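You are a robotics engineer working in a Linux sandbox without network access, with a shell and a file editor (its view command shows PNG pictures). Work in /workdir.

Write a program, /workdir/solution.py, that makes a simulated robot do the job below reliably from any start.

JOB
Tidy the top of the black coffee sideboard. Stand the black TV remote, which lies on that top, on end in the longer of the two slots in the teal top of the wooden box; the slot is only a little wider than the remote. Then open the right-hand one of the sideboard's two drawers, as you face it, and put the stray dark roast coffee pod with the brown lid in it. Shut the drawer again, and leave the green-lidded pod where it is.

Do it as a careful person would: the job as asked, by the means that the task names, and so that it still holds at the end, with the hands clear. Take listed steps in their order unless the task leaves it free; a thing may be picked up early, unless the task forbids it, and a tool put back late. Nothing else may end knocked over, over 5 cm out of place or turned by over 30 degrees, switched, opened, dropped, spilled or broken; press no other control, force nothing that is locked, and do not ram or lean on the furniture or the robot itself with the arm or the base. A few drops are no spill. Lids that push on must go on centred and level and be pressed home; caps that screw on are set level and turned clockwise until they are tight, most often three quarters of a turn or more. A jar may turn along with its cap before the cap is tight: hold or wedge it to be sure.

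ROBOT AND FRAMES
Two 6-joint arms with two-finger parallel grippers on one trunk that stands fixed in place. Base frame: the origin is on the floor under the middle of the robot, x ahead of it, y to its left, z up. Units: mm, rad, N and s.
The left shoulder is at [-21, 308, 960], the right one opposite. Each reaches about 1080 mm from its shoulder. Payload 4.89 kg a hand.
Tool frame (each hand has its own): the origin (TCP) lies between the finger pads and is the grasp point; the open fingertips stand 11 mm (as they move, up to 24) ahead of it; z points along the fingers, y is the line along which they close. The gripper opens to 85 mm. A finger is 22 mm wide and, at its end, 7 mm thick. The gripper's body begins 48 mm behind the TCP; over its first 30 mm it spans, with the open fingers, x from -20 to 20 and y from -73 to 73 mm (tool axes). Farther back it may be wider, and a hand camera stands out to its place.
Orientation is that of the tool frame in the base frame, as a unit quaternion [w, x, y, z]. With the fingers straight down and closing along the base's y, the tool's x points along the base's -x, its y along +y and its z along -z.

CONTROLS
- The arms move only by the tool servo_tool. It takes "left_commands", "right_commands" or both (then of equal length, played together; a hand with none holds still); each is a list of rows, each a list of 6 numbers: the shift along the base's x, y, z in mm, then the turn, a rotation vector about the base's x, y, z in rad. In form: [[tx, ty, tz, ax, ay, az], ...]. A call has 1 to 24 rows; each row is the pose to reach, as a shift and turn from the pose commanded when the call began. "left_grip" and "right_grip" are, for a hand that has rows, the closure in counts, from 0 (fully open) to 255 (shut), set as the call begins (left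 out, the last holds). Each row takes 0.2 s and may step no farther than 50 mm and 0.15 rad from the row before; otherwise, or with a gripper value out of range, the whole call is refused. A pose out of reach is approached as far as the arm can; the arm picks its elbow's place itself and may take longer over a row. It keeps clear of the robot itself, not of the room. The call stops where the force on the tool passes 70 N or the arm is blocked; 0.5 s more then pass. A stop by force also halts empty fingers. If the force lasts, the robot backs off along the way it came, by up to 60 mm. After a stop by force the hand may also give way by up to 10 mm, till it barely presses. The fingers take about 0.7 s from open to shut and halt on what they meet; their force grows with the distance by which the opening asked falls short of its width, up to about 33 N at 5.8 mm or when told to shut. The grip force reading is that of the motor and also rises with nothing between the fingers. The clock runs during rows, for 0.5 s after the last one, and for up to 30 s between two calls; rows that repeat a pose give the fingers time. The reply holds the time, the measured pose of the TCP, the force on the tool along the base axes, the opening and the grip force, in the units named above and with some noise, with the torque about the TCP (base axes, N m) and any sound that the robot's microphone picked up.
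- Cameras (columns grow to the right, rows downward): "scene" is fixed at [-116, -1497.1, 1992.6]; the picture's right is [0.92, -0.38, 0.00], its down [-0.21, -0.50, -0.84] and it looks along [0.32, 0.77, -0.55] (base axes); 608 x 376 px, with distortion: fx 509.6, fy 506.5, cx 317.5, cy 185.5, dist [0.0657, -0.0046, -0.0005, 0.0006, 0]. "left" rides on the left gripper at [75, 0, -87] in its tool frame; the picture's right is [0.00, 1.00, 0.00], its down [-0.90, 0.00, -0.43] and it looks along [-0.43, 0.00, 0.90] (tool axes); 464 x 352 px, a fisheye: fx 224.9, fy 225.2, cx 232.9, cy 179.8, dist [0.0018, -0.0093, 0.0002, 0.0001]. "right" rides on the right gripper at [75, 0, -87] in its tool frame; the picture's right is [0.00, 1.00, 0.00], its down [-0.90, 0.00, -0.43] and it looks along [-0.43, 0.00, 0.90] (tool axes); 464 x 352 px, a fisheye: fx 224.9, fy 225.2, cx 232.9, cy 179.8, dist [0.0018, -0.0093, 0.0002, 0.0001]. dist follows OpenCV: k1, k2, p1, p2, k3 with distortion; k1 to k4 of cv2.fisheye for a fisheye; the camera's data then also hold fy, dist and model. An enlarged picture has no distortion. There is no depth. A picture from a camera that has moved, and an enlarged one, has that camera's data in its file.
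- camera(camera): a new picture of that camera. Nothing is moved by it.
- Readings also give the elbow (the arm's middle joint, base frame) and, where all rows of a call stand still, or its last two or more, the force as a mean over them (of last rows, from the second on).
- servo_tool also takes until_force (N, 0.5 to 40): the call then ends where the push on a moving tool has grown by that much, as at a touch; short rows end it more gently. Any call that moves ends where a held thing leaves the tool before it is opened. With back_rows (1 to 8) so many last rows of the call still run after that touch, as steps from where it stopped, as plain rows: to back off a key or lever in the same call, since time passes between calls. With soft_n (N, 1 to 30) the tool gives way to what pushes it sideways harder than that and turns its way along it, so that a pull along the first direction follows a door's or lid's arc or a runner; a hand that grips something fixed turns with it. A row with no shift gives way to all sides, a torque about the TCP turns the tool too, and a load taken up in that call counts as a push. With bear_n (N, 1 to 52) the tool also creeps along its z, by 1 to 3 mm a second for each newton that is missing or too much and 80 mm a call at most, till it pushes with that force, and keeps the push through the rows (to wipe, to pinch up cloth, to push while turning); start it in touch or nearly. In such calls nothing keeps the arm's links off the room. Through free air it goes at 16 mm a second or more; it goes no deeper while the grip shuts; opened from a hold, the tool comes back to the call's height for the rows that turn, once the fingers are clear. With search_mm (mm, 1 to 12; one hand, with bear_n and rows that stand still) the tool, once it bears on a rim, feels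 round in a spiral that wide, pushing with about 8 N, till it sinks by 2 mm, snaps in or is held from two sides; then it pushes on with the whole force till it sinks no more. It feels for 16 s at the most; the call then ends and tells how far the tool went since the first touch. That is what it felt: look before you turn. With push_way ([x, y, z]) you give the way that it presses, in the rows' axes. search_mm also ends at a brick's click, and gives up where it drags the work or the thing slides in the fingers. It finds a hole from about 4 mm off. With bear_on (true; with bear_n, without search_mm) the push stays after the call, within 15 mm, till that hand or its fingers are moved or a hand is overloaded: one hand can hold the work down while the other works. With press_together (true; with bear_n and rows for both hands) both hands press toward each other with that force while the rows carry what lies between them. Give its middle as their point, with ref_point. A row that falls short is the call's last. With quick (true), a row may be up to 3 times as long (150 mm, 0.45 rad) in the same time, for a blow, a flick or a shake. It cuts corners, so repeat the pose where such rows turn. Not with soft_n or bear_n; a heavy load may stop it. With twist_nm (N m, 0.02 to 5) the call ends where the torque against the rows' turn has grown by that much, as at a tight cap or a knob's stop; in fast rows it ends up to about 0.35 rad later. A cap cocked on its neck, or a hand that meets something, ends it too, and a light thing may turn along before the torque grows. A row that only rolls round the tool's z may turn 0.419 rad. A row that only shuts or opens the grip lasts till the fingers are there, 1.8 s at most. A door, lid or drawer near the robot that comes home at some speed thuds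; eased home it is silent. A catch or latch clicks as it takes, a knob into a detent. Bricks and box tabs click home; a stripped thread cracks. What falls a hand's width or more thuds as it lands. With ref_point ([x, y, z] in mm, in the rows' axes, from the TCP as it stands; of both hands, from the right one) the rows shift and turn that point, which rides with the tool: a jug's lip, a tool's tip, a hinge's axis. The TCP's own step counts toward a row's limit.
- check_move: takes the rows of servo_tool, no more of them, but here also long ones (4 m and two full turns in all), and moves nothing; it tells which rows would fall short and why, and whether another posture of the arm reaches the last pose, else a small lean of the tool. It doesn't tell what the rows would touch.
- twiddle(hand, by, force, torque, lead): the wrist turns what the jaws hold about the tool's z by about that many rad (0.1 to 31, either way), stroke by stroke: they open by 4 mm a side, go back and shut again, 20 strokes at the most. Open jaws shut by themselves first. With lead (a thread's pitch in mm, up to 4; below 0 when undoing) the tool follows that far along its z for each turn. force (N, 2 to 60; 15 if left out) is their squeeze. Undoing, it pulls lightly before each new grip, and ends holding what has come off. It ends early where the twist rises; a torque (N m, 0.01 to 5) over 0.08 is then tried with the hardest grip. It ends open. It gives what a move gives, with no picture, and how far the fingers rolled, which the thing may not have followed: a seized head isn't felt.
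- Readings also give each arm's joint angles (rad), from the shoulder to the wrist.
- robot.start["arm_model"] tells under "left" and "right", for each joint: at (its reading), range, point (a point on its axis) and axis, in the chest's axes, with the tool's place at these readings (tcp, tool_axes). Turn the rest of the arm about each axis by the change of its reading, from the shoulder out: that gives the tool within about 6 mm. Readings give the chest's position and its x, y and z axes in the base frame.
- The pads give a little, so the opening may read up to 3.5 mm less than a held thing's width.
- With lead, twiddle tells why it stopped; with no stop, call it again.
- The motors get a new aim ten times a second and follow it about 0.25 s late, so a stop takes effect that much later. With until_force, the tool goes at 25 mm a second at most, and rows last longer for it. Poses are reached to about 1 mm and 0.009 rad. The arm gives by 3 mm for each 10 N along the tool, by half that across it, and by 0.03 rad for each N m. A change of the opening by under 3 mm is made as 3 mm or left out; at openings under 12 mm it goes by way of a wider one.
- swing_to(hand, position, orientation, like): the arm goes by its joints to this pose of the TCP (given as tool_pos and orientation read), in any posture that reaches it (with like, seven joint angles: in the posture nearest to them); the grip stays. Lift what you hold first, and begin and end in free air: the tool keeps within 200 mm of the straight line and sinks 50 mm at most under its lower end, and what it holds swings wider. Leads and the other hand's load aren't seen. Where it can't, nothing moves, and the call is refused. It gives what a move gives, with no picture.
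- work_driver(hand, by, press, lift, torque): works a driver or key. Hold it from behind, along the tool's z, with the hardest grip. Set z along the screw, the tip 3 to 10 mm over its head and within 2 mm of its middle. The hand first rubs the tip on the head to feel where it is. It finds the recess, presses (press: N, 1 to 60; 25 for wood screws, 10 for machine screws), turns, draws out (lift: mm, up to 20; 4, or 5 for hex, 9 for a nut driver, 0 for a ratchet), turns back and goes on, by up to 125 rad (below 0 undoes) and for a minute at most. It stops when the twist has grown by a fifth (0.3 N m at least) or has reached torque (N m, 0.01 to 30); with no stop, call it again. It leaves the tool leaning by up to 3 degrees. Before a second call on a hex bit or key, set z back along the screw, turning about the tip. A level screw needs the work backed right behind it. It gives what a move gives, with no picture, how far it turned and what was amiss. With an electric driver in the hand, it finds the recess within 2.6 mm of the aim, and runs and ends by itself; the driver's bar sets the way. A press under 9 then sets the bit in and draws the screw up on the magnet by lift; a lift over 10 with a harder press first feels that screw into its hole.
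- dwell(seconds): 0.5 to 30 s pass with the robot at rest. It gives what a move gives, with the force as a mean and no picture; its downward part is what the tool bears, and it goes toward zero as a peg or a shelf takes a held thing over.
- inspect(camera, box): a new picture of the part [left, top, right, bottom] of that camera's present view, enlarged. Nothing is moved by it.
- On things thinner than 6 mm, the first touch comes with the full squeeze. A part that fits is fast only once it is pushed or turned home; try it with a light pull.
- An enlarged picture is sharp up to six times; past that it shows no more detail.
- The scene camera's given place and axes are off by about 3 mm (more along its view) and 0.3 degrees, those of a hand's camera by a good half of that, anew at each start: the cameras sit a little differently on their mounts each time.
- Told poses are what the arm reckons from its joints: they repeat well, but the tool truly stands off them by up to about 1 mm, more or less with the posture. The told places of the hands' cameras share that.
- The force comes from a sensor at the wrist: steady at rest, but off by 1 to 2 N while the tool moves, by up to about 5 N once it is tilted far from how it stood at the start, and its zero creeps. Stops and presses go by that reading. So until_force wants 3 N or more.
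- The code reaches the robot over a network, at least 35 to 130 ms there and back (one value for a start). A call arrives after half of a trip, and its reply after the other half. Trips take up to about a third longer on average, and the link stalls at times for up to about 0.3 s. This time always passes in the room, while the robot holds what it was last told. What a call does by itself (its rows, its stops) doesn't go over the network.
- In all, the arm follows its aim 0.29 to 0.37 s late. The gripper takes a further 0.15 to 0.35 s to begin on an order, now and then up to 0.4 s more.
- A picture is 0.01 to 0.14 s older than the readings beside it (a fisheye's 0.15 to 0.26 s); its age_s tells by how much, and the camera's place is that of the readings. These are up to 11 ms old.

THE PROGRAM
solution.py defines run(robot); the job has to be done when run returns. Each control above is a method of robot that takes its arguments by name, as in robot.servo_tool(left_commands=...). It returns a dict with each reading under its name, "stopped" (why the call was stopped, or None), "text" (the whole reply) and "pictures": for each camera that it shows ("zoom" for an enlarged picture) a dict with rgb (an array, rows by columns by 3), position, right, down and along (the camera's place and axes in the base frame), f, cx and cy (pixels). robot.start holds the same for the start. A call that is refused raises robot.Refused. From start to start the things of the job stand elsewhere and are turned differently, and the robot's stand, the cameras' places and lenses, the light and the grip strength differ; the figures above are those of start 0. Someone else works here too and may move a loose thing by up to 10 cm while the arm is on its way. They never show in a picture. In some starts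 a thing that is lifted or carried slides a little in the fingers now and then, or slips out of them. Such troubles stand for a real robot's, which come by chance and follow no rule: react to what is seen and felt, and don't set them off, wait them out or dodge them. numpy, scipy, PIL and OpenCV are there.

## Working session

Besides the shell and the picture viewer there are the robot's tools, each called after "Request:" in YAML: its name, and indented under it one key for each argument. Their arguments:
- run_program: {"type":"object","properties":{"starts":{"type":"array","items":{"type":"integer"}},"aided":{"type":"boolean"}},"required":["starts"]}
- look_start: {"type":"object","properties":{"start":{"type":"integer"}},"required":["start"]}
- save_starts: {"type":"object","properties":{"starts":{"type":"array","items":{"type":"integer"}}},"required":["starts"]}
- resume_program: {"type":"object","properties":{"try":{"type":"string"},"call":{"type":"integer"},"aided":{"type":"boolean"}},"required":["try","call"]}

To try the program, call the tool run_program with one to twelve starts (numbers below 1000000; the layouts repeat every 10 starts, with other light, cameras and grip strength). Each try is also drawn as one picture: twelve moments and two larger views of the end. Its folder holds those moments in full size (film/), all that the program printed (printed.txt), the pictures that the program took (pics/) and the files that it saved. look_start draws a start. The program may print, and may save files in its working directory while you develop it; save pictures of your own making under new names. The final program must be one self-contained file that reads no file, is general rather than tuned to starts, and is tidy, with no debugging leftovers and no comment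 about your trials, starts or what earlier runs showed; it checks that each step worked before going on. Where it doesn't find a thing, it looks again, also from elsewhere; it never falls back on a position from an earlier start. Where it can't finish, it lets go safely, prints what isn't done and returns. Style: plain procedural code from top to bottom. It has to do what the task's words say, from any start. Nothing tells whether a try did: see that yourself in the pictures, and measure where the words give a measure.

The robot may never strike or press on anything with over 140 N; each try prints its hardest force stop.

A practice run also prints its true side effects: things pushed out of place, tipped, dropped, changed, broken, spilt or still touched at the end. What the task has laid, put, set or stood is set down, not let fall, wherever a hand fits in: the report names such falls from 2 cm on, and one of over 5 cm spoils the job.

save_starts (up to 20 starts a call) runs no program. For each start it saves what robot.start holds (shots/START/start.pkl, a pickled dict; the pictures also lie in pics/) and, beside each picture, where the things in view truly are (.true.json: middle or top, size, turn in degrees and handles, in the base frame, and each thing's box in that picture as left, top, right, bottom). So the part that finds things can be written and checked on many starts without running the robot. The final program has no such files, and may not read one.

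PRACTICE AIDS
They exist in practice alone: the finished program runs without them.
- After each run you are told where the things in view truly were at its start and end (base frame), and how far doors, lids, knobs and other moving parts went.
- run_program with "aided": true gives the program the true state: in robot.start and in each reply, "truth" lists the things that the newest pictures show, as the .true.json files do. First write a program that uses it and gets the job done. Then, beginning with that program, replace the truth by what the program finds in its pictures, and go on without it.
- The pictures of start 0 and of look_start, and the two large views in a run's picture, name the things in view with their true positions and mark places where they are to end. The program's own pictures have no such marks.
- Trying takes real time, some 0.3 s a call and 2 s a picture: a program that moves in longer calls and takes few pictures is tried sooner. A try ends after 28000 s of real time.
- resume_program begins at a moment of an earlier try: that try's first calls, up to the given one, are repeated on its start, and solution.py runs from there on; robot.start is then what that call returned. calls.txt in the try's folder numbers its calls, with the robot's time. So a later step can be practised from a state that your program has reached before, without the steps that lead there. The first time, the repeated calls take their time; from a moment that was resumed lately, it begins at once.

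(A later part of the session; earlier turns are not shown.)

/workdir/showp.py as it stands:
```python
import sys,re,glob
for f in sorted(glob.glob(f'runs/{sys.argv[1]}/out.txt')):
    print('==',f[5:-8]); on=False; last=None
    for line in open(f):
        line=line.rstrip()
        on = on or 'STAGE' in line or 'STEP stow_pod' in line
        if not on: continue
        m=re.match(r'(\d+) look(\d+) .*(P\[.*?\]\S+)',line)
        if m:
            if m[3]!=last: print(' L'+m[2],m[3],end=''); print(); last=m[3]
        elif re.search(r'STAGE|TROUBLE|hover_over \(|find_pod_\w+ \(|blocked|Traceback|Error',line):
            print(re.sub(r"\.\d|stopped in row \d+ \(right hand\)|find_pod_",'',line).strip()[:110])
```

```bash
cd /workdir && ls && wc -l src/*.py good_023.py solution.py && python3 showp.py '027*' | head -200
```

```text
__pycache__
aided.py
base.py
build.sh
cam.py
dev.py
drawbox.py
final.py
good_023.py
mont.py
pics
runs
shots
show.py
showp.py
solution.py
src
src_bak_012
src_bak_023
start0
summ.py
t1.py
t10.py
t11.py
t12.py
t13.py
t14.py
t15.py
t16.py
t17.py
t2.py
t3.py
t4.py
t5.py
t6.py
t7.py
t8.py
t9.py
vis.py
    68 src/a_head.py
    64 src/b_math.py
   377 src/c_vision.py
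   151 src/d_motion.py
   512 src/e_steps.py
    23 src/y_drop.py
    37 src/y_grip.py
    34 src/y_lean.py
    16 src/y_pod.py
    20 src/y_poddrop.py
     2 src/y_tmp.py
    59 src/z_dev.py
  1095 good_023.py
  1251 solution.py
  3709 total
== 027_start40
 L17 P[534, -159, 941]/-82/0
on_top ([531, -157, 937], True, 0)
hover_over ([533, -157, 916], [533, -157, 961, -70, -10, 0], 'clear', 19)
STAGE drop at [447, -157, 976, -70, -10, 0]
TROUBLE Trouble('drop at x=448')
 L21 P[536, -76, 790]/-34/80
in_drawer ([401, -171, 787], False, 249)
TROUBLE Trouble('there is no room for the hand')
in_drawer ([401, -172, 787], False, 249)
TROUBLE Trouble('there is no room for the hand')
in_drawer ([400, -172, 787], False, 250)
TROUBLE Trouble('there is no room for the hand')
in_drawer ([400, -171, 787], False, 252)
TROUBLE Trouble('there is no room for the hand')
in_drawer ([401, -171, 787], False, 250)
TROUBLE Trouble('there is no room for the hand')
in_drawer ([400, -172, 787], False, 249)
TROUBLE Trouble('there is no room for the hand')
in_drawer ([401, -170, 787], False, 249)
TROUBLE Trouble('there is no room for the hand')
in_drawer ([400, -172, 787], False, 249)
TROUBLE Trouble('there is no room for the hand')
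in_drawer ([401, -171, 787], False, 250)
TROUBLE Trouble('there is no room for the hand')
 L31 P[737, -76, 790]/-34/80
== 027_start41
 L17 P[550, -157, 941]/59/0
on_top ([550, -156, 941], True, -0)
hover_over ([549, -156, 920], [549, -156, 965, -60, -10, 0], 'clear', 8)
STAGE drop at [478, -156, 980, -60, -10, 0]
TROUBLE Trouble('drop at x=478')
 L21 P[463, -155, 792]/73/0
in_drawer ([449, -148, 834], True, -0)
TROUBLE Trouble('the thing is no longer where it was seen')
in_drawer ([450, -162, 834], True, -0)
TROUBLE Trouble('the thing is no longer where it was seen')
in_drawer ([449, -162, 834], True, -0)
TROUBLE Trouble('the thing is no longer where it was seen')
in_drawer ([448, -149, 834], True, -0)
TROUBLE Trouble('the thing is no longer where it was seen')
in_drawer ([449, -149, 834], True, -0)
TROUBLE Trouble('the thing is no longer where it was seen')
in_drawer ([450, -162, 834], True, -0)
TROUBLE Trouble('the thing is no longer where it was seen')
in_drawer ([449, -148, 834], True, -0)
TROUBLE Trouble('the thing is no longer where it was seen')
in_drawer ([450, -161, 834], True, -0)
TROUBLE Trouble('the thing is no longer where it was seen')
in_drawer ([449, -148, 834], True, -0)
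TROUBLE Trouble('the thing is no longer where it was seen')
 L53 P[663, -155, 792]/73/0
== 027_start43
 L25 P[550, -200, 941]/-90/0
on_top ([551, -202, 941], True, 0)
hover_over ([549, -201, 920], [549, -201, 965, -60, 0, 0], 'clear', 18)
STAGE drop at [391, -127, 944, -19, 0, 0]
TROUBLE Trouble('drop at x=391')
 L29 P[368, -251, 790]/-55/80
in_drawer ([364, -253, 791], False, 201)
TROUBLE Trouble('there is no room for the hand')
in_drawer ([365, -254, 791], False, 201)
TROUBLE Trouble('there is no room for the hand')
in_drawer ([371, -254, 791], False, 356)
TROUBLE Trouble('there is no room for the hand')
in_drawer ([363, -254, 791], False, 201)
TROUBLE Trouble('there is no room for the hand')
in_drawer ([365, -256, 791], False, 201)
TROUBLE Trouble('there is no room for the hand')
in_drawer ([370, -249, 791], False, 39)
TROUBLE Trouble('there is no room for the hand')
in_drawer ([365, -255, 791], False, 202)
TROUBLE Trouble('there is no room for the hand')
in_drawer ([369, -256, 791], False, 204)
TROUBLE Trouble('there is no room for the hand')
in_drawer ([364, -255, 791], False, 201)
TROUBLE Trouble('there is no room for the hand')
 L39 P[570, -251, 790]/-55/80
== 027_start44
 L17 P[565, -161, 941]/59/0
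on_top ([564, -158, 946], True, -0)
hover_over ([562, -163, 925], [562, -163, 970, 80, 10, 0], 'clear', 10)
STAGE drop at [509, -162, 985, 80, 10, 0]
TROUBLE Trouble('drop at x=510')
 L21 P[390, -120, 790]/-17/80
in_drawer ([387, -46, 796], False, 119)
TROUBLE Trouble('there is no room for the hand')
in_drawer ([386, -46, 796], False, 110)
TROUBLE Trouble('there is no room for the hand')
in_drawer ([387, -46, 796], False, 121)
TROUBLE Trouble('there is no room for the hand')
in_drawer ([387, -46, 796], False, 120)
TROUBLE Trouble('there is no room for the hand')
in_drawer ([387, -46, 796], False, 114)
TROUBLE Trouble('there is no room for the hand')
in_drawer ([387, -46, 796], False, 117)
TROUBLE Trouble('there is no room for the hand')
in_drawer ([387, -45, 796], False, 118)
TROUBLE Trouble('there is no room for the hand')
in_drawer ([385, -46, 796], False, 118)
TROUBLE Trouble('there is no room for the hand')
in_drawer ([386, -46, 796], False, 118)
TROUBLE Trouble('there is no room for the hand')
 L31 P[589, -120, 790]/-17/80
== 027_start45
 L17 P[550, -200, 941]/-90/0
on_top ([548, -200, 938], True, 0)
hover_over ([548, -200, 917], [548, -200, 962, -10, 10, 0], 'clear', 16)
STAGE drop at [497, -200, 977, -10, 10, 0]
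TROUBLE Trouble('drop at x=497')
 L21 P[506, -258, 790]/-11/80
in_drawer ([477, -238, 830], False, 80)
TROUBLE Trouble('there is no room for the hand')
in_drawer ([477, -239, 830], False, 437)
TROUBLE Trouble('there is no room for the hand')
in_drawer ([478, -239, 830], False, 78)
TROUBLE Trouble('the thing is no longer where it was seen')
in_drawer ([477, -239, 830], False, 438)
TROUBLE Trouble('there is no room for the hand')
in_drawer ([477, -239, 830], False, 439)
TROUBLE Trouble('there is no room for the hand')
in_drawer ([479, -239, 830], False, 79)
TROUBLE Trouble('the hand fell short of its goal')
in_drawer ([476, -239, 830], False, 76)
TROUBLE Trouble('there is no room for the hand')
in_drawer ([477, -239, 830], False, 78)
TROUBLE Trouble('there is no room for the hand')
in_drawer ([477, -239, 830], False, 78)
TROUBLE Trouble('the thing is no longer where it was seen')
 L46 P[705, -258, 790]/-11/80
== 027_start48
 L17 P[579, -150, 941]/95/0
on_top ([579, -150, 938], True, 0)
hover_over ([581, -148, 917], [581, -148, 962, 80, 20, 0], 'clear', 8)
STAGE drop at [524, -148, 977, 80, 20, 0]
TROUBLE Trouble('drop at x=525')
 L21 P[368, -214, 790]/-89/80
in_drawer ([369, -216, 788], False, 351)
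hover_over ([376, -216, 768], [376, -216, 798, 0, -10, 0], 'clear', 3)
 L24 P[548, -152, 939]/160/80
on_top ([547, -153, 937], False, 251)
hover_over ([545, -154, 917], [545, -154, 947, -75, 0, 0], 'clear', 2)
TROUBLE Refused('row 1 steps farther than a row can; nothing moved')
 L27 P[429, -156, 790]/87/80
in_drawer ([418, -149, 830], False, 170)
TROUBLE Trouble('the thing is no longer where it was seen')
in_drawer ([417, -149, 830], False, 170)
TROUBLE Trouble('the thing is no longer where it was seen')
in_drawer ([418, -149, 830], False, 169)
TROUBLE Trouble('the thing is no longer where it was seen')
in_drawer ([418, -150, 830], False, 170)
TROUBLE Trouble('the thing is no longer where it was seen')
in_drawer ([417, -154, 830], False, 165)
TROUBLE Trouble('the thing is no longer where it was seen')
in_drawer ([418, -149, 830], False, 170)
TROUBLE Trouble('the thing is no longer where it was seen')
in_drawer ([417, -151, 830], False, 171)
TROUBLE Trouble('the thing is no longer where it was seen')
in_drawer ([418, -148, 830], False, 170)
TROUBLE Trouble('the thing is no longer where it was seen')
 L52 P[628, -156, 790]/87/80
```

```bash
cd /workdir && cat src/a_head.py src/b_math.py src/d_motion.py
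```

```text
"""Tidy the coffee sideboard: remote into the long slot, stray pod into the right-hand drawer.

The right arm does the work and finds everything with its hand camera. Lengths are in mm and
angles in degrees. A hand pose is [x, y, z, yaw, tilt, bank]: at tilt 0 the fingers point down, at
tilt 90 along the yaw with the camera below; the bank is the slope of the line along which they close.
"""
from contextlib import suppress
from functools import partial
from itertools import permutations, product
from types import SimpleNamespace

import cv2
import numpy as np
from numpy.linalg import norm
from scipy.optimize import minimize
from scipy.spatial.transform import Rotation

UP = np.array([0.0, 0.0, 1.0])

# Sizes of the things.
REMOTE_LENGTH, REMOTE_WIDTH, REMOTE_THICKNESS = 170.0, 46.0, 17.0
POWER_ALONG, PLUS_ALONG, MINUS_ALONG = 55.0, 15.6, -11.6  # the keys' marks, from the remote's middle
MARK_ABOVE, MARK_SIZE, POWER_KEY_SIZE = 11.0, 10.5, 18.3
BOX_LENGTH, BOX_WIDTH, BOX_HEIGHT, SLOT_DEPTH = 200.0, 110.0, 77.0, 71.0
UPRIGHT, WEDGED_BACK, WEDGED_SIDEWAYS = 7.0, 37.0, 42.0  # the remote's lean in the slot: allowed and utmost
POD_SIZE, POD_FOOT, POD_HEIGHT = 49.0, 36.0, 42.0
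POD_SLOPE, POD_LYING_HEIGHT = 10.0, 20.0  # of its axis and its middle, when it lies on its side
KNOB_SIZE, KNOB_SPACING, KNOB_BELOW_TOP = 30.0, 420.0, 105.0

COLOUR_BLEED = 1.2  # how far a colour spreads past an edge in a close picture
TEAL_TINT = np.array([0.48, 1.0, 0.915])  # red, green and blue of the box's top; pictures are balanced to it

# Blocks to keep clear of, by two corners (inward, left, up) from the right-hand drawer's knob.
SIDEBOARD = [((22, -260, -815), (444, 680, 105))]
FIXTURES = [((457, -1000, -815), (600, 1000, 1000)),  # wall
            ((217, 15, 105), (364, 295, 365)),        # brewer
            ((72, 15, 250), (317, 165, 403)),         # its head
            ((89, 15, 105), (217, 165, 132)),         # its drip tray
            ((422, -28, 105), (457, 12, 270))]        # its plug
DRAWER = [((24, -205, -80), (42, 205, 66)),           # front
          ((42, -180, -60), (52, 180, 46)),           # front wall
          ((42, -195, -60), (300, -167, 46)),         # right side
          ((42, 167, -60), (300, 195, 46)),           # left side
          ((122, -180, -44), (300, 180, -2))]         # rows of pods
DRAWER_FLOOR = ((52, -167, -44), (240, 167, -44))     # as far as it shows when open
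DRAWER_LEVELS = [((37, -182, -44), (135, 182, -44)),  # where a pod can rest: the bare floor,
                 ((110, -182, -2), (220, 182, -2))]   # and the lids of the rows
DRAWER_PULL, DRAWER_SHUT = 205.0, 4.0                 # how far it is pulled out, and may stay out

# The hands.
LEFT_REST = np.array([410.0, 190.0, 1200.0, 0.0, 0.0, 0.0])
RIGHT_REST = np.array([430.0, -280.0, 1180.0, 0.0, 0.0, 0.0])
YAW_LIMIT = 166.0
OPENING = 70.0
SLANT = 40.0  # the hand's tilt, one way and then the other, as it stands a toppled pod up
TURNING_SPOT = 162.0  # how far behind the slot the remote is turned round
FINGER_REACH = 21.2  # of the fingertips beyond the TCP, when closed on the remote or the pod
HAND_BALLS = np.array(  # x, y, z and radius, in the tool frame, of balls that cover the open hand
    [(x, side * y, z, radius) for x in (-7, 7) for side in (-1, 1) for y, z, radius in
     ((39, 11, 5), (39, 1, 5), (39, -9, 5), (42, -19, 8), (54, -32, 13), (56, -56, 13), (56, -88, 14), (20, -68, 20))]
    + [(81, 0, -98, 26), (55, 0, -120, 18), (-36, 0, -96, 27), (-36, 0, -112, 27)]
    + [(0, 0, z, 40) for z in range(-115, -180, -20)] + [(0, 0, z, 46) for z in range(-190, -275, -20)])


class Trouble(Exception):
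    """A step did not work out."""


# ---------------------------------------------------------------- geometry

def unit(vector):
    return vector / norm(vector)


def turn(yaw):
    return Rotation.from_euler('z', yaw, degrees=True).as_matrix()


def attitude(yaw, tilt, bank=0):
    """The tool's axes as columns."""
    return Rotation.from_euler('ZXY', np.transpose([yaw, bank, 180 - tilt]), degrees=True).as_matrix()


def angle(rise, run):
    return np.degrees(np.arctan2(rise, run))


def pose(place, yaw, tilt, bank=0):
    return np.r_[place, yaw, tilt, bank]


def pose_with_axes(place, axes):
    yaw, bank = angle(-axes[0, 1], axes[1, 1]), angle(axes[2, 1], norm(axes[:2, 1]))
    back, _, down = axes[:, 2] @ attitude(yaw, 0, bank)
    return pose(place, yaw, angle(-back, down), bank)


def shifted(hand, shift):
    return hand + np.r_[shift, 0, 0, 0]


def beside(thing, inward, left, up):
    """A point given in the level axes of a thing that has a place and a yaw."""
    return thing.place + turn(thing.yaw) @ [inward, left, up]


def seen_from(thing, points):
    """The reverse of beside: how far inward, left and up of the thing the points lie."""
    return (points - thing.place) @ turn(thing.yaw)


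def block(thing, low, high):
    """A block, or a level area, between two corners given beside a thing."""
    low, high = np.array(low), np.array(high)
    return SimpleNamespace(place=beside(thing, *(low + high) / 2), yaw=thing.yaw, half=(high - low) / 2)


def distance_to(solid, points):
    """How far the points lie outside a block; below zero inside it."""
    over = np.abs(seen_from(solid, points)) - solid.half
    return norm(np.maximum(over, 0), axis=-1) + np.minimum(over.max(axis=-1), 0)


def path(poses, step):
    """Poses along the straight legs between the given ones, at most step mm and 7 degrees apart."""
    between = []
    for begin, end in zip(poses, poses[1:]):
        count = max(norm((end - begin)[:3]) / step, norm((end - begin)[3:]) / 7, 1)
        between.extend(np.linspace(begin, end, int(np.ceil(count)) + 1)[1:])
    return between


# ---------------------------------------------------------------- moving the hand

def tool_axes(job, side='right'):
    w, x, y, z = job.reading[side + '_orientation']
    return Rotation.from_quat([x, y, z, w]).as_matrix()


def present_pose(job, side='right'):
    return pose_with_axes(job.reading[side + '_tool_pos'], tool_axes(job, side))


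def servo(job, goals, step, side='right', **options):
    """Pass through the poses in straight lines; tells why the hand stopped on the way, if it did."""
    poses = path([present_pose(job, side), *goals], step)
    for first in range(0, len(poses), 24):
        place, axes = present_pose(job, side)[:3], tool_axes(job, side)
        rows = [np.r_[hand[:3] - place, Rotation.from_matrix(attitude(*hand[3:]) @ axes.T).as_rotvec()].tolist()
                for hand in poses[first:first + 24]]
        job.reading = job.robot.servo_tool(**{side + '_commands': rows}, **options)
        if job.reading['stopped']:
            return job.reading['stopped']
    return None


def move(job, *goals, step=30, side='right'):
    """A move through free air."""
    stopped = servo(job, goals, step, side)
    if stopped or norm(present_pose(job, side) - goals[-1]) > 15:
        raise Trouble(stopped or 'the hand fell short of its goal')


def clearance(job, poses, ignoring=()):
    """The least gap between the hand, at any of the poses, and the things in the room."""
    poses = np.array(poses)
    centres = poses[:, None, :3] + HAND_BALLS[:, :3] @ attitude(*poses[:, 3:].T).transpose(0, 2, 1)
    return min(((distance_to(solid, centres) - HAND_BALLS[:, 3]).min()
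                for name, solids in job.room.items() if name not in ignoring for solid in solids), default=np.inf)


def travel(job, goal):
    """Take the empty hand to a pose by the simplest route that keeps clear of the room."""
    begin = present_pose(job)
    raised = [shifted(hand, max(RIGHT_REST[2] - hand[2], 0) * UP) for hand in (begin, goal)]
    resting = [pose(RIGHT_REST[:3], *hand[3:]) for hand in (begin, goal)]
    routes = [[goal], [*raised, goal], [*resting, goal], [raised[0], *resting, raised[1], goal]]
    move(job, *max(routes, key=lambda route: min(clearance(job, path([begin, *route], 15)), 15)), step=40)


def look(job):
    """A picture from the hand at rest, with the colour cast taken out."""
    job.reading = job.robot.dwell(seconds=0.5)
    picture = job.robot.camera(camera='right')['pictures']['right']
    return {**picture, 'rgb': np.clip(picture['rgb'] * job.gains, 0, 255).astype(np.float32)}


def search(job, vantages, see):
    """Look from one vantage after the other till see finds something in the picture."""
    for vantage in vantages:
        travel(job, vantage)
        found = see(look(job))
        if found is not None:
            return found
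    return None


def vantages_beside(thing, *views):
    """Hand poses for views given as (inward, left, up, yaw, tilt) beside a thing."""
    return [pose(beside(thing, *view[:3]), thing.yaw + view[3], view[4]) for view in views]


# ---------------------------------------------------------------- gripping

def grip(job, opening):
    job.asked = opening
    job.reading = job.robot.servo_tool(right_commands=[[0.0] * 6], right_grip=round(255 * (1 - opening / 85)))


def holding(job):
    return job.asked < OPENING and job.reading['right_opening'] > job.asked + 2


def check_grip(job):
    if not holding(job):
        raise Trouble('the thing slipped out of the fingers')


def close_on(job, grasp, width, opening):
    """Feel down to a grasp and ask for the opening; the fingers have to halt at about the width."""
    servo(job, [grasp], 6, until_force=8)
    if norm(present_pose(job) - grasp) > 8:
        raise Trouble('the fingers met something on their way')
    grip(job, opening)
    if not holding(job) or abs(job.reading['right_opening'] - width) > 11:
        raise Trouble('the fingers did not close on the thing')


def hover_over(job, thing, see, grasps, rate):
    """Come down over a loose thing in two stages, looking at each, and follow it if it has moved.

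    Returns the thing as last seen and the best of its grasps.
    """
    grip(job, OPENING)
    height = None
    for _ in range(7):
        if height is None:
            height, aim = 90, max(grasps(thing), key=partial(rate, thing))
        if clearance(job, [aim], ignoring=('sideboard', 'pod')) < -3:
            raise Trouble('there is no room for the hand')
        travel(job, shifted(aim, height * UP))
        thing = see(look(job))
        if thing is None:
            break
        former, aim = aim, min(grasps(thing), key=lambda grasp: norm(grasp - aim))
        if norm(aim - former) > 10:
            height = None
        elif height > 30:
            height = 30
        else:
            return thing, aim
    raise Trouble('the thing is no longer where it was seen')


def set_down(job, goal):
    """Lower what is held till a touch is felt twice at one height; tells how far above the goal that is."""
    servo(job, [shifted(goal, 14 * UP)], 6, until_force=6)
    before = np.inf
    check_grip(job)
    while servo(job, [shifted(goal, -15 * UP)], 1, until_force=4):
        check_grip(job)
        above = present_pose(job)[2] - goal[2]
        if before - above < 1.5:
            return above
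        before = above
    return np.inf


def release(job):
    """Open the fingers and draw them back."""
    grip(job, OPENING)
    move(job, shifted(present_pose(job), 40 * UP - 50 * tool_axes(job)[:, 2]), step=15)


def let_go_safely(job):
    """Put down anything loose that is still held, and leave whatever the fingers are near."""
    job.reading = job.robot.dwell(seconds=1)
    if holding(job) and job.reading['right_opening'] > KNOB_SIZE + 4:
        servo(job, [shifted(present_pose(job), -220 * UP)], 4, until_force=5)
    if present_pose(job)[2] < RIGHT_REST[2] - 50 or job.asked < OPENING:
        release(job)
```

```bash
cd /workdir && cat src/e_steps.py
```

```text
# ---------------------------------------------------------------- getting to know the room

def place_box(job, box):
    job.box = box
    job.room['box'] = [block(box, (-BOX_WIDTH / 2, -BOX_LENGTH / 2, -BOX_HEIGHT), (BOX_WIDTH / 2, BOX_LENGTH / 2, 0))]


def measure_box(job, box):
    """Look at the box from above the place where it was last seen, and note where it stands."""
    vantages = vantages_beside(box, (70, 0, 140, 0, 0), (40, -20, 180, 0, 0), (0, 0, 200, 0, 0))
    place_box(job, search(job, vantages, see_box) or box)


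def find_box(job):
    box = search(job, [shifted(RIGHT_REST, shift) for shift in ((0, 0, 0), (40, -120, 0), (-30, 120, 0))], see_box)
    if box is None:
        raise Trouble('the box is not to be seen')
    measure_box(job, box)
    job.top = job.box.place[2] - BOX_HEIGHT
    job.gains = job.gains * TEAL_TINT * job.box.colour[1] / job.box.colour


def place_sideboard(job, front):
    job.front = front
    job.room['sideboard'] = [block(front, *corners) for corners in SIDEBOARD]
    job.room['fixtures'] = [block(front, *corners) for corners in FIXTURES]
    place_drawer(job, front.place)


def place_drawer(job, knob):
    job.out = -seen_from(job.front, knob)[0]
    job.drawer = SimpleNamespace(place=beside(job.front, -job.out, 0, 0), yaw=job.front.yaw)
    job.room['drawer'] = [block(job.drawer, *corners) for corners in DRAWER]


def survey(job):
    """Move the left hand aside; find the box, the right-hand drawer and the stray pod."""
    move(job, LEFT_REST, side='left')
    find_box(job)
    travel(job, RIGHT_REST)
    vantages = vantages_beside(job.box, (-250, 240, 20, 15, 25), (-270, 280, 0, 10, 35), (-240, 160, 50, 30, 25))
    front = search(job, vantages, lambda picture: see_drawers(picture, job.top - KNOB_BELOW_TOP))
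    if front is None:
        raise Trouble('the knobs of the drawers are not to be seen')
    place_sideboard(job, front)
    place_sideboard(job, SimpleNamespace(place=find_knob(job), yaw=front.yaw))
    find_pod_on_top(job)


# ---------------------------------------------------------------- the remote

def hold_of(hand, remote):
    """How the remote sits in the hand: its free end in the tool frame, and the hand's tilt when it is level."""
    axes = attitude(*hand[3:])
    way = remote.axis @ axes
    way *= np.sign(way[0])
    foot = (remote.place - hand[:3]) @ axes + REMOTE_LENGTH / 2 * way
    return SimpleNamespace(foot=foot * [1, 0, 1], tilt=angle(-way[2], way[0]))


def measure_hold(job, hold):
    """The hold as the camera shows it now; the former one if the keys don't show."""
    remote = see_remote(look(job), facing=-tool_axes(job)[:, 2])
    check_grip(job)
    return hold if remote is None else hold_of(present_pose(job), remote)


def carrying(hold, foot, yaw, incline):
    """The hand's pose with the remote's free end at foot and its other end raised by incline."""
    return pose(foot - attitude(yaw, incline + hold.tilt) @ hold.foot, yaw, incline + hold.tilt)


def seated(job, hold, inward=0, left=0):
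    return carrying(hold, beside(job.box.slot, 1.5 + inward, left, -SLOT_DEPTH), job.box.yaw, 90)


def behind_box(job, hold, yaw, lift, incline):
    """The hand's pose with the remote over the free part of the top, where it can be turned round."""
    middle = beside(job.box.slot, TURNING_SPOT, 0, REMOTE_THICKNESS / 2 + lift - BOX_HEIGHT)
    return carrying(hold, middle - REMOTE_LENGTH / 2 * turn(yaw)[:, 0], yaw, incline)


def turning(job, hold, yaw, final_yaw, lift):
    return [behind_box(job, hold, between, lift, max(-hold.tilt, 0)) for between in np.linspace(yaw, final_yaw, 7)]


def remote_grasps(remote):
    """Grasps across the remote near either end, with the other end on the camera's side."""
    grasps = []
    for way, reach, lean in product((remote.axis, -remote.axis), (35, 40), (0, -10, -20, 10)):
        yaw, incline = angle(way[1], way[0]), angle(way[2], norm(way[:2]))
        face = -attitude(yaw, incline)[:, 2]
        sine, cosine = np.sin(np.radians(lean)), np.cos(np.radians(lean))
        above = FINGER_REACH * cosine + 11 * abs(sine) + 2.5 - REMOTE_THICKNESS / 2
        grasps.append(pose(remote.place + (reach - 14 * sine) * way + above * face, yaw, incline + lean))
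    return grasps


def rate_remote_grasp(job, remote, grasp):
    """Room for the hand counts first, at the remote and at the slot; then an upright hand."""
    if abs(grasp[3]) > YAW_LIMIT:
        return -np.inf
    hold = hold_of(grasp, remote)
    taking = clearance(job, path([shifted(grasp, 90 * UP), grasp], 30), ignoring=('sideboard',))
    standing = clearance(job, [seated(job, hold)])
    power_key_up = remote.axis @ turn(grasp[3])[:, 0] > 0
    return (min(taking, 20) + 0.5 * np.clip(standing, 0, 15)
            - 0.2 * abs(hold.tilt) - 0.1 * hold.foot[0] + 2 * power_key_up)


def remote_vantages(job):
    return vantages_beside(job.box.slot, (150, 0, 135, 0, 0), (150, 0, 170, -90, 0), (150, -20, 170, 90, 0),
                           (80, 50, 200, 0, 0), (40, -30, 200, 0, 0), (-120, 0, 200, 0, 0))


def find_remote_edge(job, area):
    """The upper edge of a remote that rests on its side, if two pictures agree on it."""
    seen = []
    for vantage in remote_vantages(job):
        travel(job, vantage)
        edge = see_dark_bar(look(job), area, REMOTE_WIDTH - 3, REMOTE_THICKNESS - 1)
        if edge is not None:
            if any(norm(edge.place - other.place) < 10 for other in seen):
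                return edge
            seen.append(edge)
    return None


def yaws_along(line):
    return [yaw for yaw in (angle(line[1], line[0]), angle(-line[1], -line[0])) if abs(yaw) <= YAW_LIMIT]


def find_remote_back(job, edge):
    """The way in which the back of a remote on its side faces, by whether its red key shows from one side."""
    view = max((pose(edge.place + turn(yaw) @ [-25, 0, 80], yaw, 25) for yaw in yaws_along(np.cross(UP, edge.axis))),
               key=lambda view: clearance(job, [view]))
    travel(job, view)
    return turn(view[3])[:, 0] * (1 if see_power_key(look(job), edge) else -1)


def tip_remote_flat(job, edge):
    """Ease a remote that rests on its side over with a rising fingertip; onto its back, if there is room."""
    way = find_remote_back(job, edge)
    if (edge.place - beside(job.box.slot, TURNING_SPOT, 0, 0)) @ way > 55:
        way = -way
    stroke = [edge.place + aside * way + up * UP for aside, up in ((-17, 70), (-17, 2), (17, 20))]
    routes = [[pose(point - finger * way, yaw, 0) for point in stroke]
              for yaw, finger in product(yaws_along(edge.axis), (OPENING / 2 + 7, -OPENING / 2))]
    route = max(routes, key=lambda route: min(clearance(job, route), 20) - 0.01 * abs(route[0][3]))
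    if clearance(job, route) < -3:
        raise Trouble('there is no room for the hand')
    grip(job, OPENING)
    travel(job, route[0])
    servo(job, route[1:], 5, until_force=8)
    move(job, shifted(present_pose(job), 60 * UP))


def approach_remote(job):
    """Look for the remote's keys, then for its back, and come down over it; returns it and its grasp."""
    area = block(job.front, (seen_from(job.front, job.box.place)[0], -310, KNOB_BELOW_TOP), (465, 15, KNOB_BELOW_TOP))
    for see in (see_remote, partial(see_remote_back, area=area)):
        remote = search(job, remote_vantages(job), see)
        if remote is not None:
            with suppress(Trouble):
                return hover_over(job, remote, see, remote_grasps, partial(rate_remote_grasp, job))
    edge = find_remote_edge(job, area)
    if edge is not None:
        tip_remote_flat(job, edge)
    raise Trouble('the remote was not found lying where it can be taken')


def pick_remote(job):
    """Take the remote and turn it square to the box; returns the hold and its height over the top."""
    remote, grasp = approach_remote(job)
    job.remote_taken = True
    close_on(job, grasp, REMOTE_WIDTH, 30)
    job.room['remote'] = [block(job.box.slot, (-15, -25, 0), (15, 25, REMOTE_LENGTH - SLOT_DEPTH + 4))]
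    hold = measure_hold(job, hold_of(grasp, remote))
    flat_behind_box = remote.place[2] < job.top + 22 and seen_from(job.box, remote.place)[0] > BOX_WIDTH / 2 + 15
    lift = 20 if flat_behind_box else BOX_HEIGHT + 35
    move(job, shifted(grasp, lift * UP), *turning(job, hold, grasp[3], job.box.yaw, lift), step=20)
    return measure_hold(job, hold), lift


def fits(job, hold):
    return clearance(job, [seated(job, hold)], ignoring=('remote',)) > 2


def lower_into_slot(job, hold):
    """From above the slot, feel the remote down to its floor; tells whether it got there.

    Any touch well below the teal is the floor: it comes early if the remote has slid down in the fingers.
    """
    for offset in ((0, 0), (0, 0), (6, 0), (-6, 0), (0, 8), (0, -8)):
        hold = measure_hold(job, hold)
        if not fits(job, hold):
            break
        seat = seated(job, hold, *offset)
        move(job, np.r_[seat[:2], present_pose(job)[2], seat[3:]])
        if set_down(job, seat) < SLOT_DEPTH - 15:
            return True
        move(job, shifted(seat, max(present_pose(job)[2] - seat[2] + 25, SLOT_DEPTH + 25) * UP), step=10)
    return False


def lay_remote_down(job, hold, lift):
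    yaw = max(job.box.yaw + np.array([0, 90, -90]),
              key=lambda yaw: min(clearance(job, [behind_box(job, hold, yaw, 0, 0)], ignoring=('sideboard',)), 20))
    move(job, *turning(job, hold, job.box.yaw, yaw, lift), behind_box(job, hold, yaw, 20, 0), step=20)
    set_down(job, behind_box(job, hold, yaw, 0, 0))
    release(job)


def bring_remote(job):
    """Pick the remote up, raise it over the slot and set it in."""
    measure_box(job, job.box)
    hold, lift = pick_remote(job)
    if fits(job, hold):
        # The remote leans back till it is over the slot, so that it would fall on its back if it slipped.
        lowest = REMOTE_THICKNESS / 2 + lift - BOX_HEIGHT
        raising = [carrying(hold, beside(job.box.slot, inward, 0, max(up, lowest)), job.box.yaw, incline)
                   for inward, up, incline in ((80, -48, 35), (80, 35, 62), (0, 32, 90))]
        move(job, *raising, step=20)
        if lower_into_slot(job, hold):
            release(job)
            return
        move(job, *raising[::-1], step=20)
    lay_remote_down(job, hold, lift)
    raise Trouble('the remote would not go into the slot')


def upper_end_grasps(remote):
    """Grasps across the upper end of a remote in the slot, from in front of it to nearly along it."""
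    grasps = []
    for reach, tilt in product((60, 70), range(20, 101, 10)):
        axes = remote.axes @ attitude(0, tilt)
        grasps.append(pose_with_axes(remote.place + reach * remote.axis - 8 * axes[:, 2], axes))
    return grasps


def straightening(job, remote, grasp):
    """The hand's poses: before a leaning remote, at the grasp, with it eased off the rim, and with it upright."""
    drawn = shifted(grasp, (remote.sunk - SLOT_DEPTH + 25) * remote.axis)
    upright = shifted(seated(job, hold_of(grasp, remote)), 25 * UP)
    return [shifted(grasp, -50 * attitude(*grasp[3:])[:, 2]), grasp, 0.6 * drawn + 0.4 * upright, upright]


def rate_straightening(job, remote, grasp):
    """Room for the hand counts first; then a hand that is square to the remote and has a deep grip."""
    hold = hold_of(grasp, remote)
    room = clearance(job, path(straightening(job, remote, grasp), 15), ignoring=('remote',))
    return min(room, 12) - 0.05 * abs(hold.tilt) - 0.05 * norm(hold.foot) - 0.3 * max(grasp[4] - 90, 0)


def straighten_remote(job, remote):
    """Take a remote that leans in the slot by its upper end, ease it upright and set it down again."""
    grasp = max(upper_end_grasps(remote), key=partial(rate_straightening, job, remote))
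    before, _, eased, _ = poses = straightening(job, remote, grasp)
    if clearance(job, poses, ignoring=('remote',)) < -3:
        raise Trouble('there is no room for the hand')
    grip(job, OPENING)
    travel(job, before)
    close_on(job, grasp, REMOTE_WIDTH, 30)
    move(job, eased, step=8)
    seat = seated(job, measure_hold(job, hold_of(grasp, remote)))
    move(job, shifted(seat, 25 * UP), step=8)
    set_down(job, seat)
    release(job)


def find_remote_in_slot(job):
    """Look at the slot from three sides; returns the remote if it sticks out of it."""
    pictures, boxes = [], []
    for view in ((-15, -50, 190, 0, 0), (90, -70, 190, 0, 0), (50, 60, 190, 0, 0)):
        travel(job, *vantages_beside(job.box.slot, view))
        pictures.append(look(job))
        place_box(job, see_box_again(pictures[-1], job.box) or job.box)
        boxes.append(job.box)
    remote = see_remote_in_slot(pictures, boxes)
    job.room['remote'] = [] if remote is None else [
        SimpleNamespace(place=remote.place + along * remote.axis, yaw=job.box.yaw, half=np.array([18, 26, 20]))
        for along in (10, 40, 70)]
    return remote


def stand_remote(job):
    remote = find_remote_in_slot(job) if job.remote_taken else None
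    if remote is None:
        bring_remote(job)
    elif remote.lean > UPRIGHT:
        straighten_remote(job, remote)
    else:
        return
    remote = find_remote_in_slot(job)
    if remote is None or remote.lean > UPRIGHT:
        raise Trouble('the remote does not stand in the slot')


# ---------------------------------------------------------------- the drawer

def knob_grasp(job):
    return pose(beside(job.drawer, -5, 0, 7), job.front.yaw, 35)


def find_knob(job):
    """Look at the right-hand knob from close by, and note how far its drawer stands out."""
    for _ in range(3):
        expected = job.out
        vantages = vantages_beside(job.drawer, (-30, 0, 97, 0, 35), (-50, 0, 130, 0, 35), (-40, -50, 110, 15, 40))
        knob = search(job, vantages, lambda picture: see_knob(picture, job.front, expected))
        if knob is None:
            break
        place_drawer(job, knob)
        if abs(job.out - expected) < 15:
            return knob
    raise Trouble('the knob is not to be seen')


def take_knob(job):
    grip(job, OPENING)
    find_knob(job)
    close_on(job, knob_grasp(job), KNOB_SIZE, 15)


def slide_drawer(job, out, step, **options):
    grasp = shifted(knob_grasp(job), (job.out - out) * turn(job.front.yaw)[:, 0])
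    servo(job, [grasp], step, **options)


def leave_knob(job):
    """Let go of the knob and look where it has stayed."""
    place_drawer(job, present_pose(job)[:3] + job.drawer.place - knob_grasp(job)[:3])
    grip(job, OPENING)
    move(job, shifted(present_pose(job), turn(job.front.yaw) @ [-25, 0, 90]))
    find_knob(job)


def open_drawer(job):
    take_knob(job)
    slide_drawer(job, DRAWER_PULL, 10, soft_n=6)
    leave_knob(job)
    if job.out < DRAWER_PULL - 15:
        raise Trouble('the drawer did not come out far enough')


def shut_drawer(job):
    take_knob(job)
    if job.out > 15:
        slide_drawer(job, 15, 10, soft_n=6)
    slide_drawer(job, -15, 1, until_force=15)
    leave_knob(job)
    if job.out > DRAWER_SHUT:
        raise Trouble('the drawer still stands out')


# ---------------------------------------------------------------- the pod

def see_pod(job, areas, picture):
    """The stray pod in one of the level areas; a toppled one counts only once it has been in the hand."""
    solids = job.room['fixtures'] + job.room['box']
    for see, area in product([see_upright_pods] + [see_toppled_pods] * job.pod_taken, areas):
        for pod in see(picture, area):
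            if all(distance_to(solid, pod.middle) > 5 for solid in solids):
                pod.area, pod.on_top = area, area.place[2] > job.top - 20
                return pod
    return None


def find_pod_on_top(job):
    vantages = vantages_beside(job.front, (30, -70, 310, 0, 0), (0, -160, 340, 0, 10), (-40, 60, 320, 0, 10),
                               (200, -100, 360, 0, 0), (330, -140, 340, 0, 0))
    top = block(job.front, (-10, -270, KNOB_BELOW_TOP), (444, 330, KNOB_BELOW_TOP))
    pod = search(job, vantages, partial(see_pod, job, [top]))
    job.room['pod'] = [] if pod is None else [block(pod, (-22, -22, 0), (22, 22, POD_HEIGHT))]
    return pod


def drawer_vantages(job):
    return vantages_beside(job.drawer, (140, 0, 190, 0, 0), (140, -90, 210, 0, 0), (140, 80, 210, 0, 0))


def find_pod_in_drawer(job):
    areas = [block(job.drawer, *corners) for corners in DRAWER_LEVELS]
    return search(job, drawer_vantages(job), partial(see_pod, job, areas))


def pod_grasps(pod):
    """Grasps from above; and slanting ones across the rim if the pod lies on the top with its lid toward the robot."""
    if pod.upright:
        return [pose(pod.lid + 3 * UP, *angles) for angles in product(range(-150, 151, 10), (0, -10, 10, -20, 20))]
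    grasps = [pose(pod.middle + 10 * UP, *angles) for angles in product(range(-165, 166, 15), (0, -10, -20))]
    return grasps + [pose(pod.lid - 6 * attitude(yaw, -SLANT)[:, 2], yaw, -SLANT) for yaw in (140, 165, -140, -165)
                     if pod.on_top and np.cos(np.radians(yaw - pod.yaw)) > 0.94]


def slanting(grasp):
    return grasp[4] == -SLANT


def pod_leaving(job, pod, grasp):
    """The hand's poses as it lifts the pod and takes it out in front of the top."""
    lifted = shifted(grasp, max(job.top + 15 - pod.place[2], 15) * UP)
    return [lifted, shifted(lifted, turn(job.front.yaw) @ [min(-55 - seen_from(job.front, grasp[:3])[0], 0), 0, 0])]


def stowing(job, spot, pod, grasp):
    """The hand's poses from the grasp on an upright pod till it stands on the spot in the drawer."""
    def rate(placing):
        room = clearance(job, path([shifted(placing, 90 * UP), placing], 30), ignoring=('pod',))
        return min(room, 12) - 0.02 * abs(placing[3] - grasp[3])

    placing = max((pose(spot + grasp[:3] - pod.place, job.front.yaw + yaw, grasp[4]) for yaw in (0, 165)), key=rate)
    return [*pod_leaving(job, pod, grasp), shifted(placing, 110 * UP), placing]


def righting(job, pod, grasp):
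    """The hand's poses from the grasp on a toppled pod till it is on the front of the top.

    A slanting grasp stands it up there; any other lays it with its lid toward the robot, ready for a slanting one.
    """
    spot = beside(job.front, 60, -37, KNOB_BELOW_TOP)
    goal = pod_at(spot, job.front.yaw + (0 if slanting(grasp) else 160), slanting(grasp))
    turned = goal.axes @ pod.axes.T
    placing = pose_with_axes(goal.middle + turned @ (grasp[:3] - pod.middle), turned @ attitude(*grasp[3:]))
    placing[3] = np.clip(placing[3], -YAW_LIMIT, YAW_LIMIT)
    lifted, out = pod_leaving(job, pod, grasp)
    return [lifted, out, pose(out[:3], grasp[3], 0), pose(out[:3], placing[3], 0), shifted(placing, 20 * UP), placing]


def rate_pod_grasp(job, plan, pod, grasp):
    """Room for the hand counts first; then a square grip on a toppled pod, an upright hand and little turning."""
    route = plan(pod, grasp)
    taking = clearance(job, path([shifted(grasp, 90 * UP), grasp, *route[:2]], 30),
                       ignoring=('sideboard', 'pod') if pod.on_top else ('pod',))
    placing = clearance(job, path(route[1:], 30), ignoring=('pod',))
    square = 0 if pod.upright else np.cos(np.radians(4 * (grasp[3] - pod.yaw)))
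    return (min(taking, placing + 8, 20) + 3 * square + 22 * slanting(grasp) - 0.2 * abs(grasp[4])
            - 0.01 * abs(grasp[3]) - 0.02 * abs(route[-1][3] - grasp[3]))


def carry_pod(job, pod, plan):
    """Pick the pod up, carry it along the planned poses and feel it down; it is put back if it won't go down."""
    pod, grasp = hover_over(job, pod, partial(see_pod, job, [pod.area]), pod_grasps, partial(rate_pod_grasp, job, plan))
    *route, placing = plan(pod, grasp)
    job.pod_taken, job.room['pod'] = True, []
    close_on(job, grasp, POD_SIZE, POD_SIZE - 7 if pod.upright else POD_FOOT)
    move(job, *route, step=20)
    for inward in (8, -8, 16, 0):
        if set_down(job, np.r_[present_pose(job)[:2], placing[2:]]) < 18:
            release(job)
            return
        move(job, np.r_[present_pose(job)[:2], route[-1][2:]], shifted(route[-1], inward * turn(job.front.yaw)[:, 0]))
    move(job, *route[::-1], step=20)
    set_down(job, grasp)
    release(job)
    raise Trouble('the pod would not go down')


def find_pod(job):
    pod = (job.pod_taken and find_pod_in_drawer(job)) or find_pod_on_top(job)
    if pod is None:
        raise Trouble('the pod is not to be seen')
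    return pod


def stow_pod(job):
    """Set the pod down on the drawer's floor, wherever it is now; one that has toppled is stood up first."""
    pod = find_pod(job)
    for _ in range(3):
        if not pod.upright:
            carry_pod(job, pod, partial(righting, job))
            pod = find_pod_on_top(job) or find_pod(job)
    spot = search(job, drawer_vantages(job), partial(see_free_spot, floor=block(job.drawer, *DRAWER_FLOOR)))
    if spot is None or not pod.upright:
        raise Trouble('the drawer has no room for the pod' if spot is None else 'the pod would not stand')
    carry_pod(job, pod, partial(stowing, job, spot))
    pod = find_pod_in_drawer(job)
    if pod is None or not pod.upright:
        raise Trouble('the pod does not stand in the drawer')


# ---------------------------------------------------------------- the job

def attempt(job, step, tries):
    """Try a step till it has worked; returns what went wrong last if it never did."""
    for _ in range(tries):
        try:
            step(job)
            return None
        except (Trouble, job.robot.Refused) as trouble:
            reason = trouble
        with suppress(Trouble, job.robot.Refused):
            let_go_safely(job)
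    return reason


def run(robot):
    job = SimpleNamespace(robot=robot, reading=robot.start, asked=85, gains=1.0, room={}, out=0,
                          remote_taken=False, pod_taken=False)
    steps = [(survey, 2, 'find the things'),
             (stand_remote, 15, 'stand the remote in the slot'),
             (open_drawer, 3, 'open the right-hand drawer'),
             (stow_pod, 10, 'put the pod in the drawer')]
    for number, (step, tries, _) in enumerate(steps):
        trouble = attempt(job, step, tries)
        if trouble is not None:
            print(f'Stopped: {trouble}. Not done:', '; '.join(task for _, _, task in steps[number:]))
            break
    if job.out > DRAWER_SHUT and attempt(job, shut_drawer, 3) is not None:
        print('Not done: shut the drawer')
    if attempt(job, lambda job: travel(job, RIGHT_REST), 2) is not None:
        print('Not done: take the hand clear')
```

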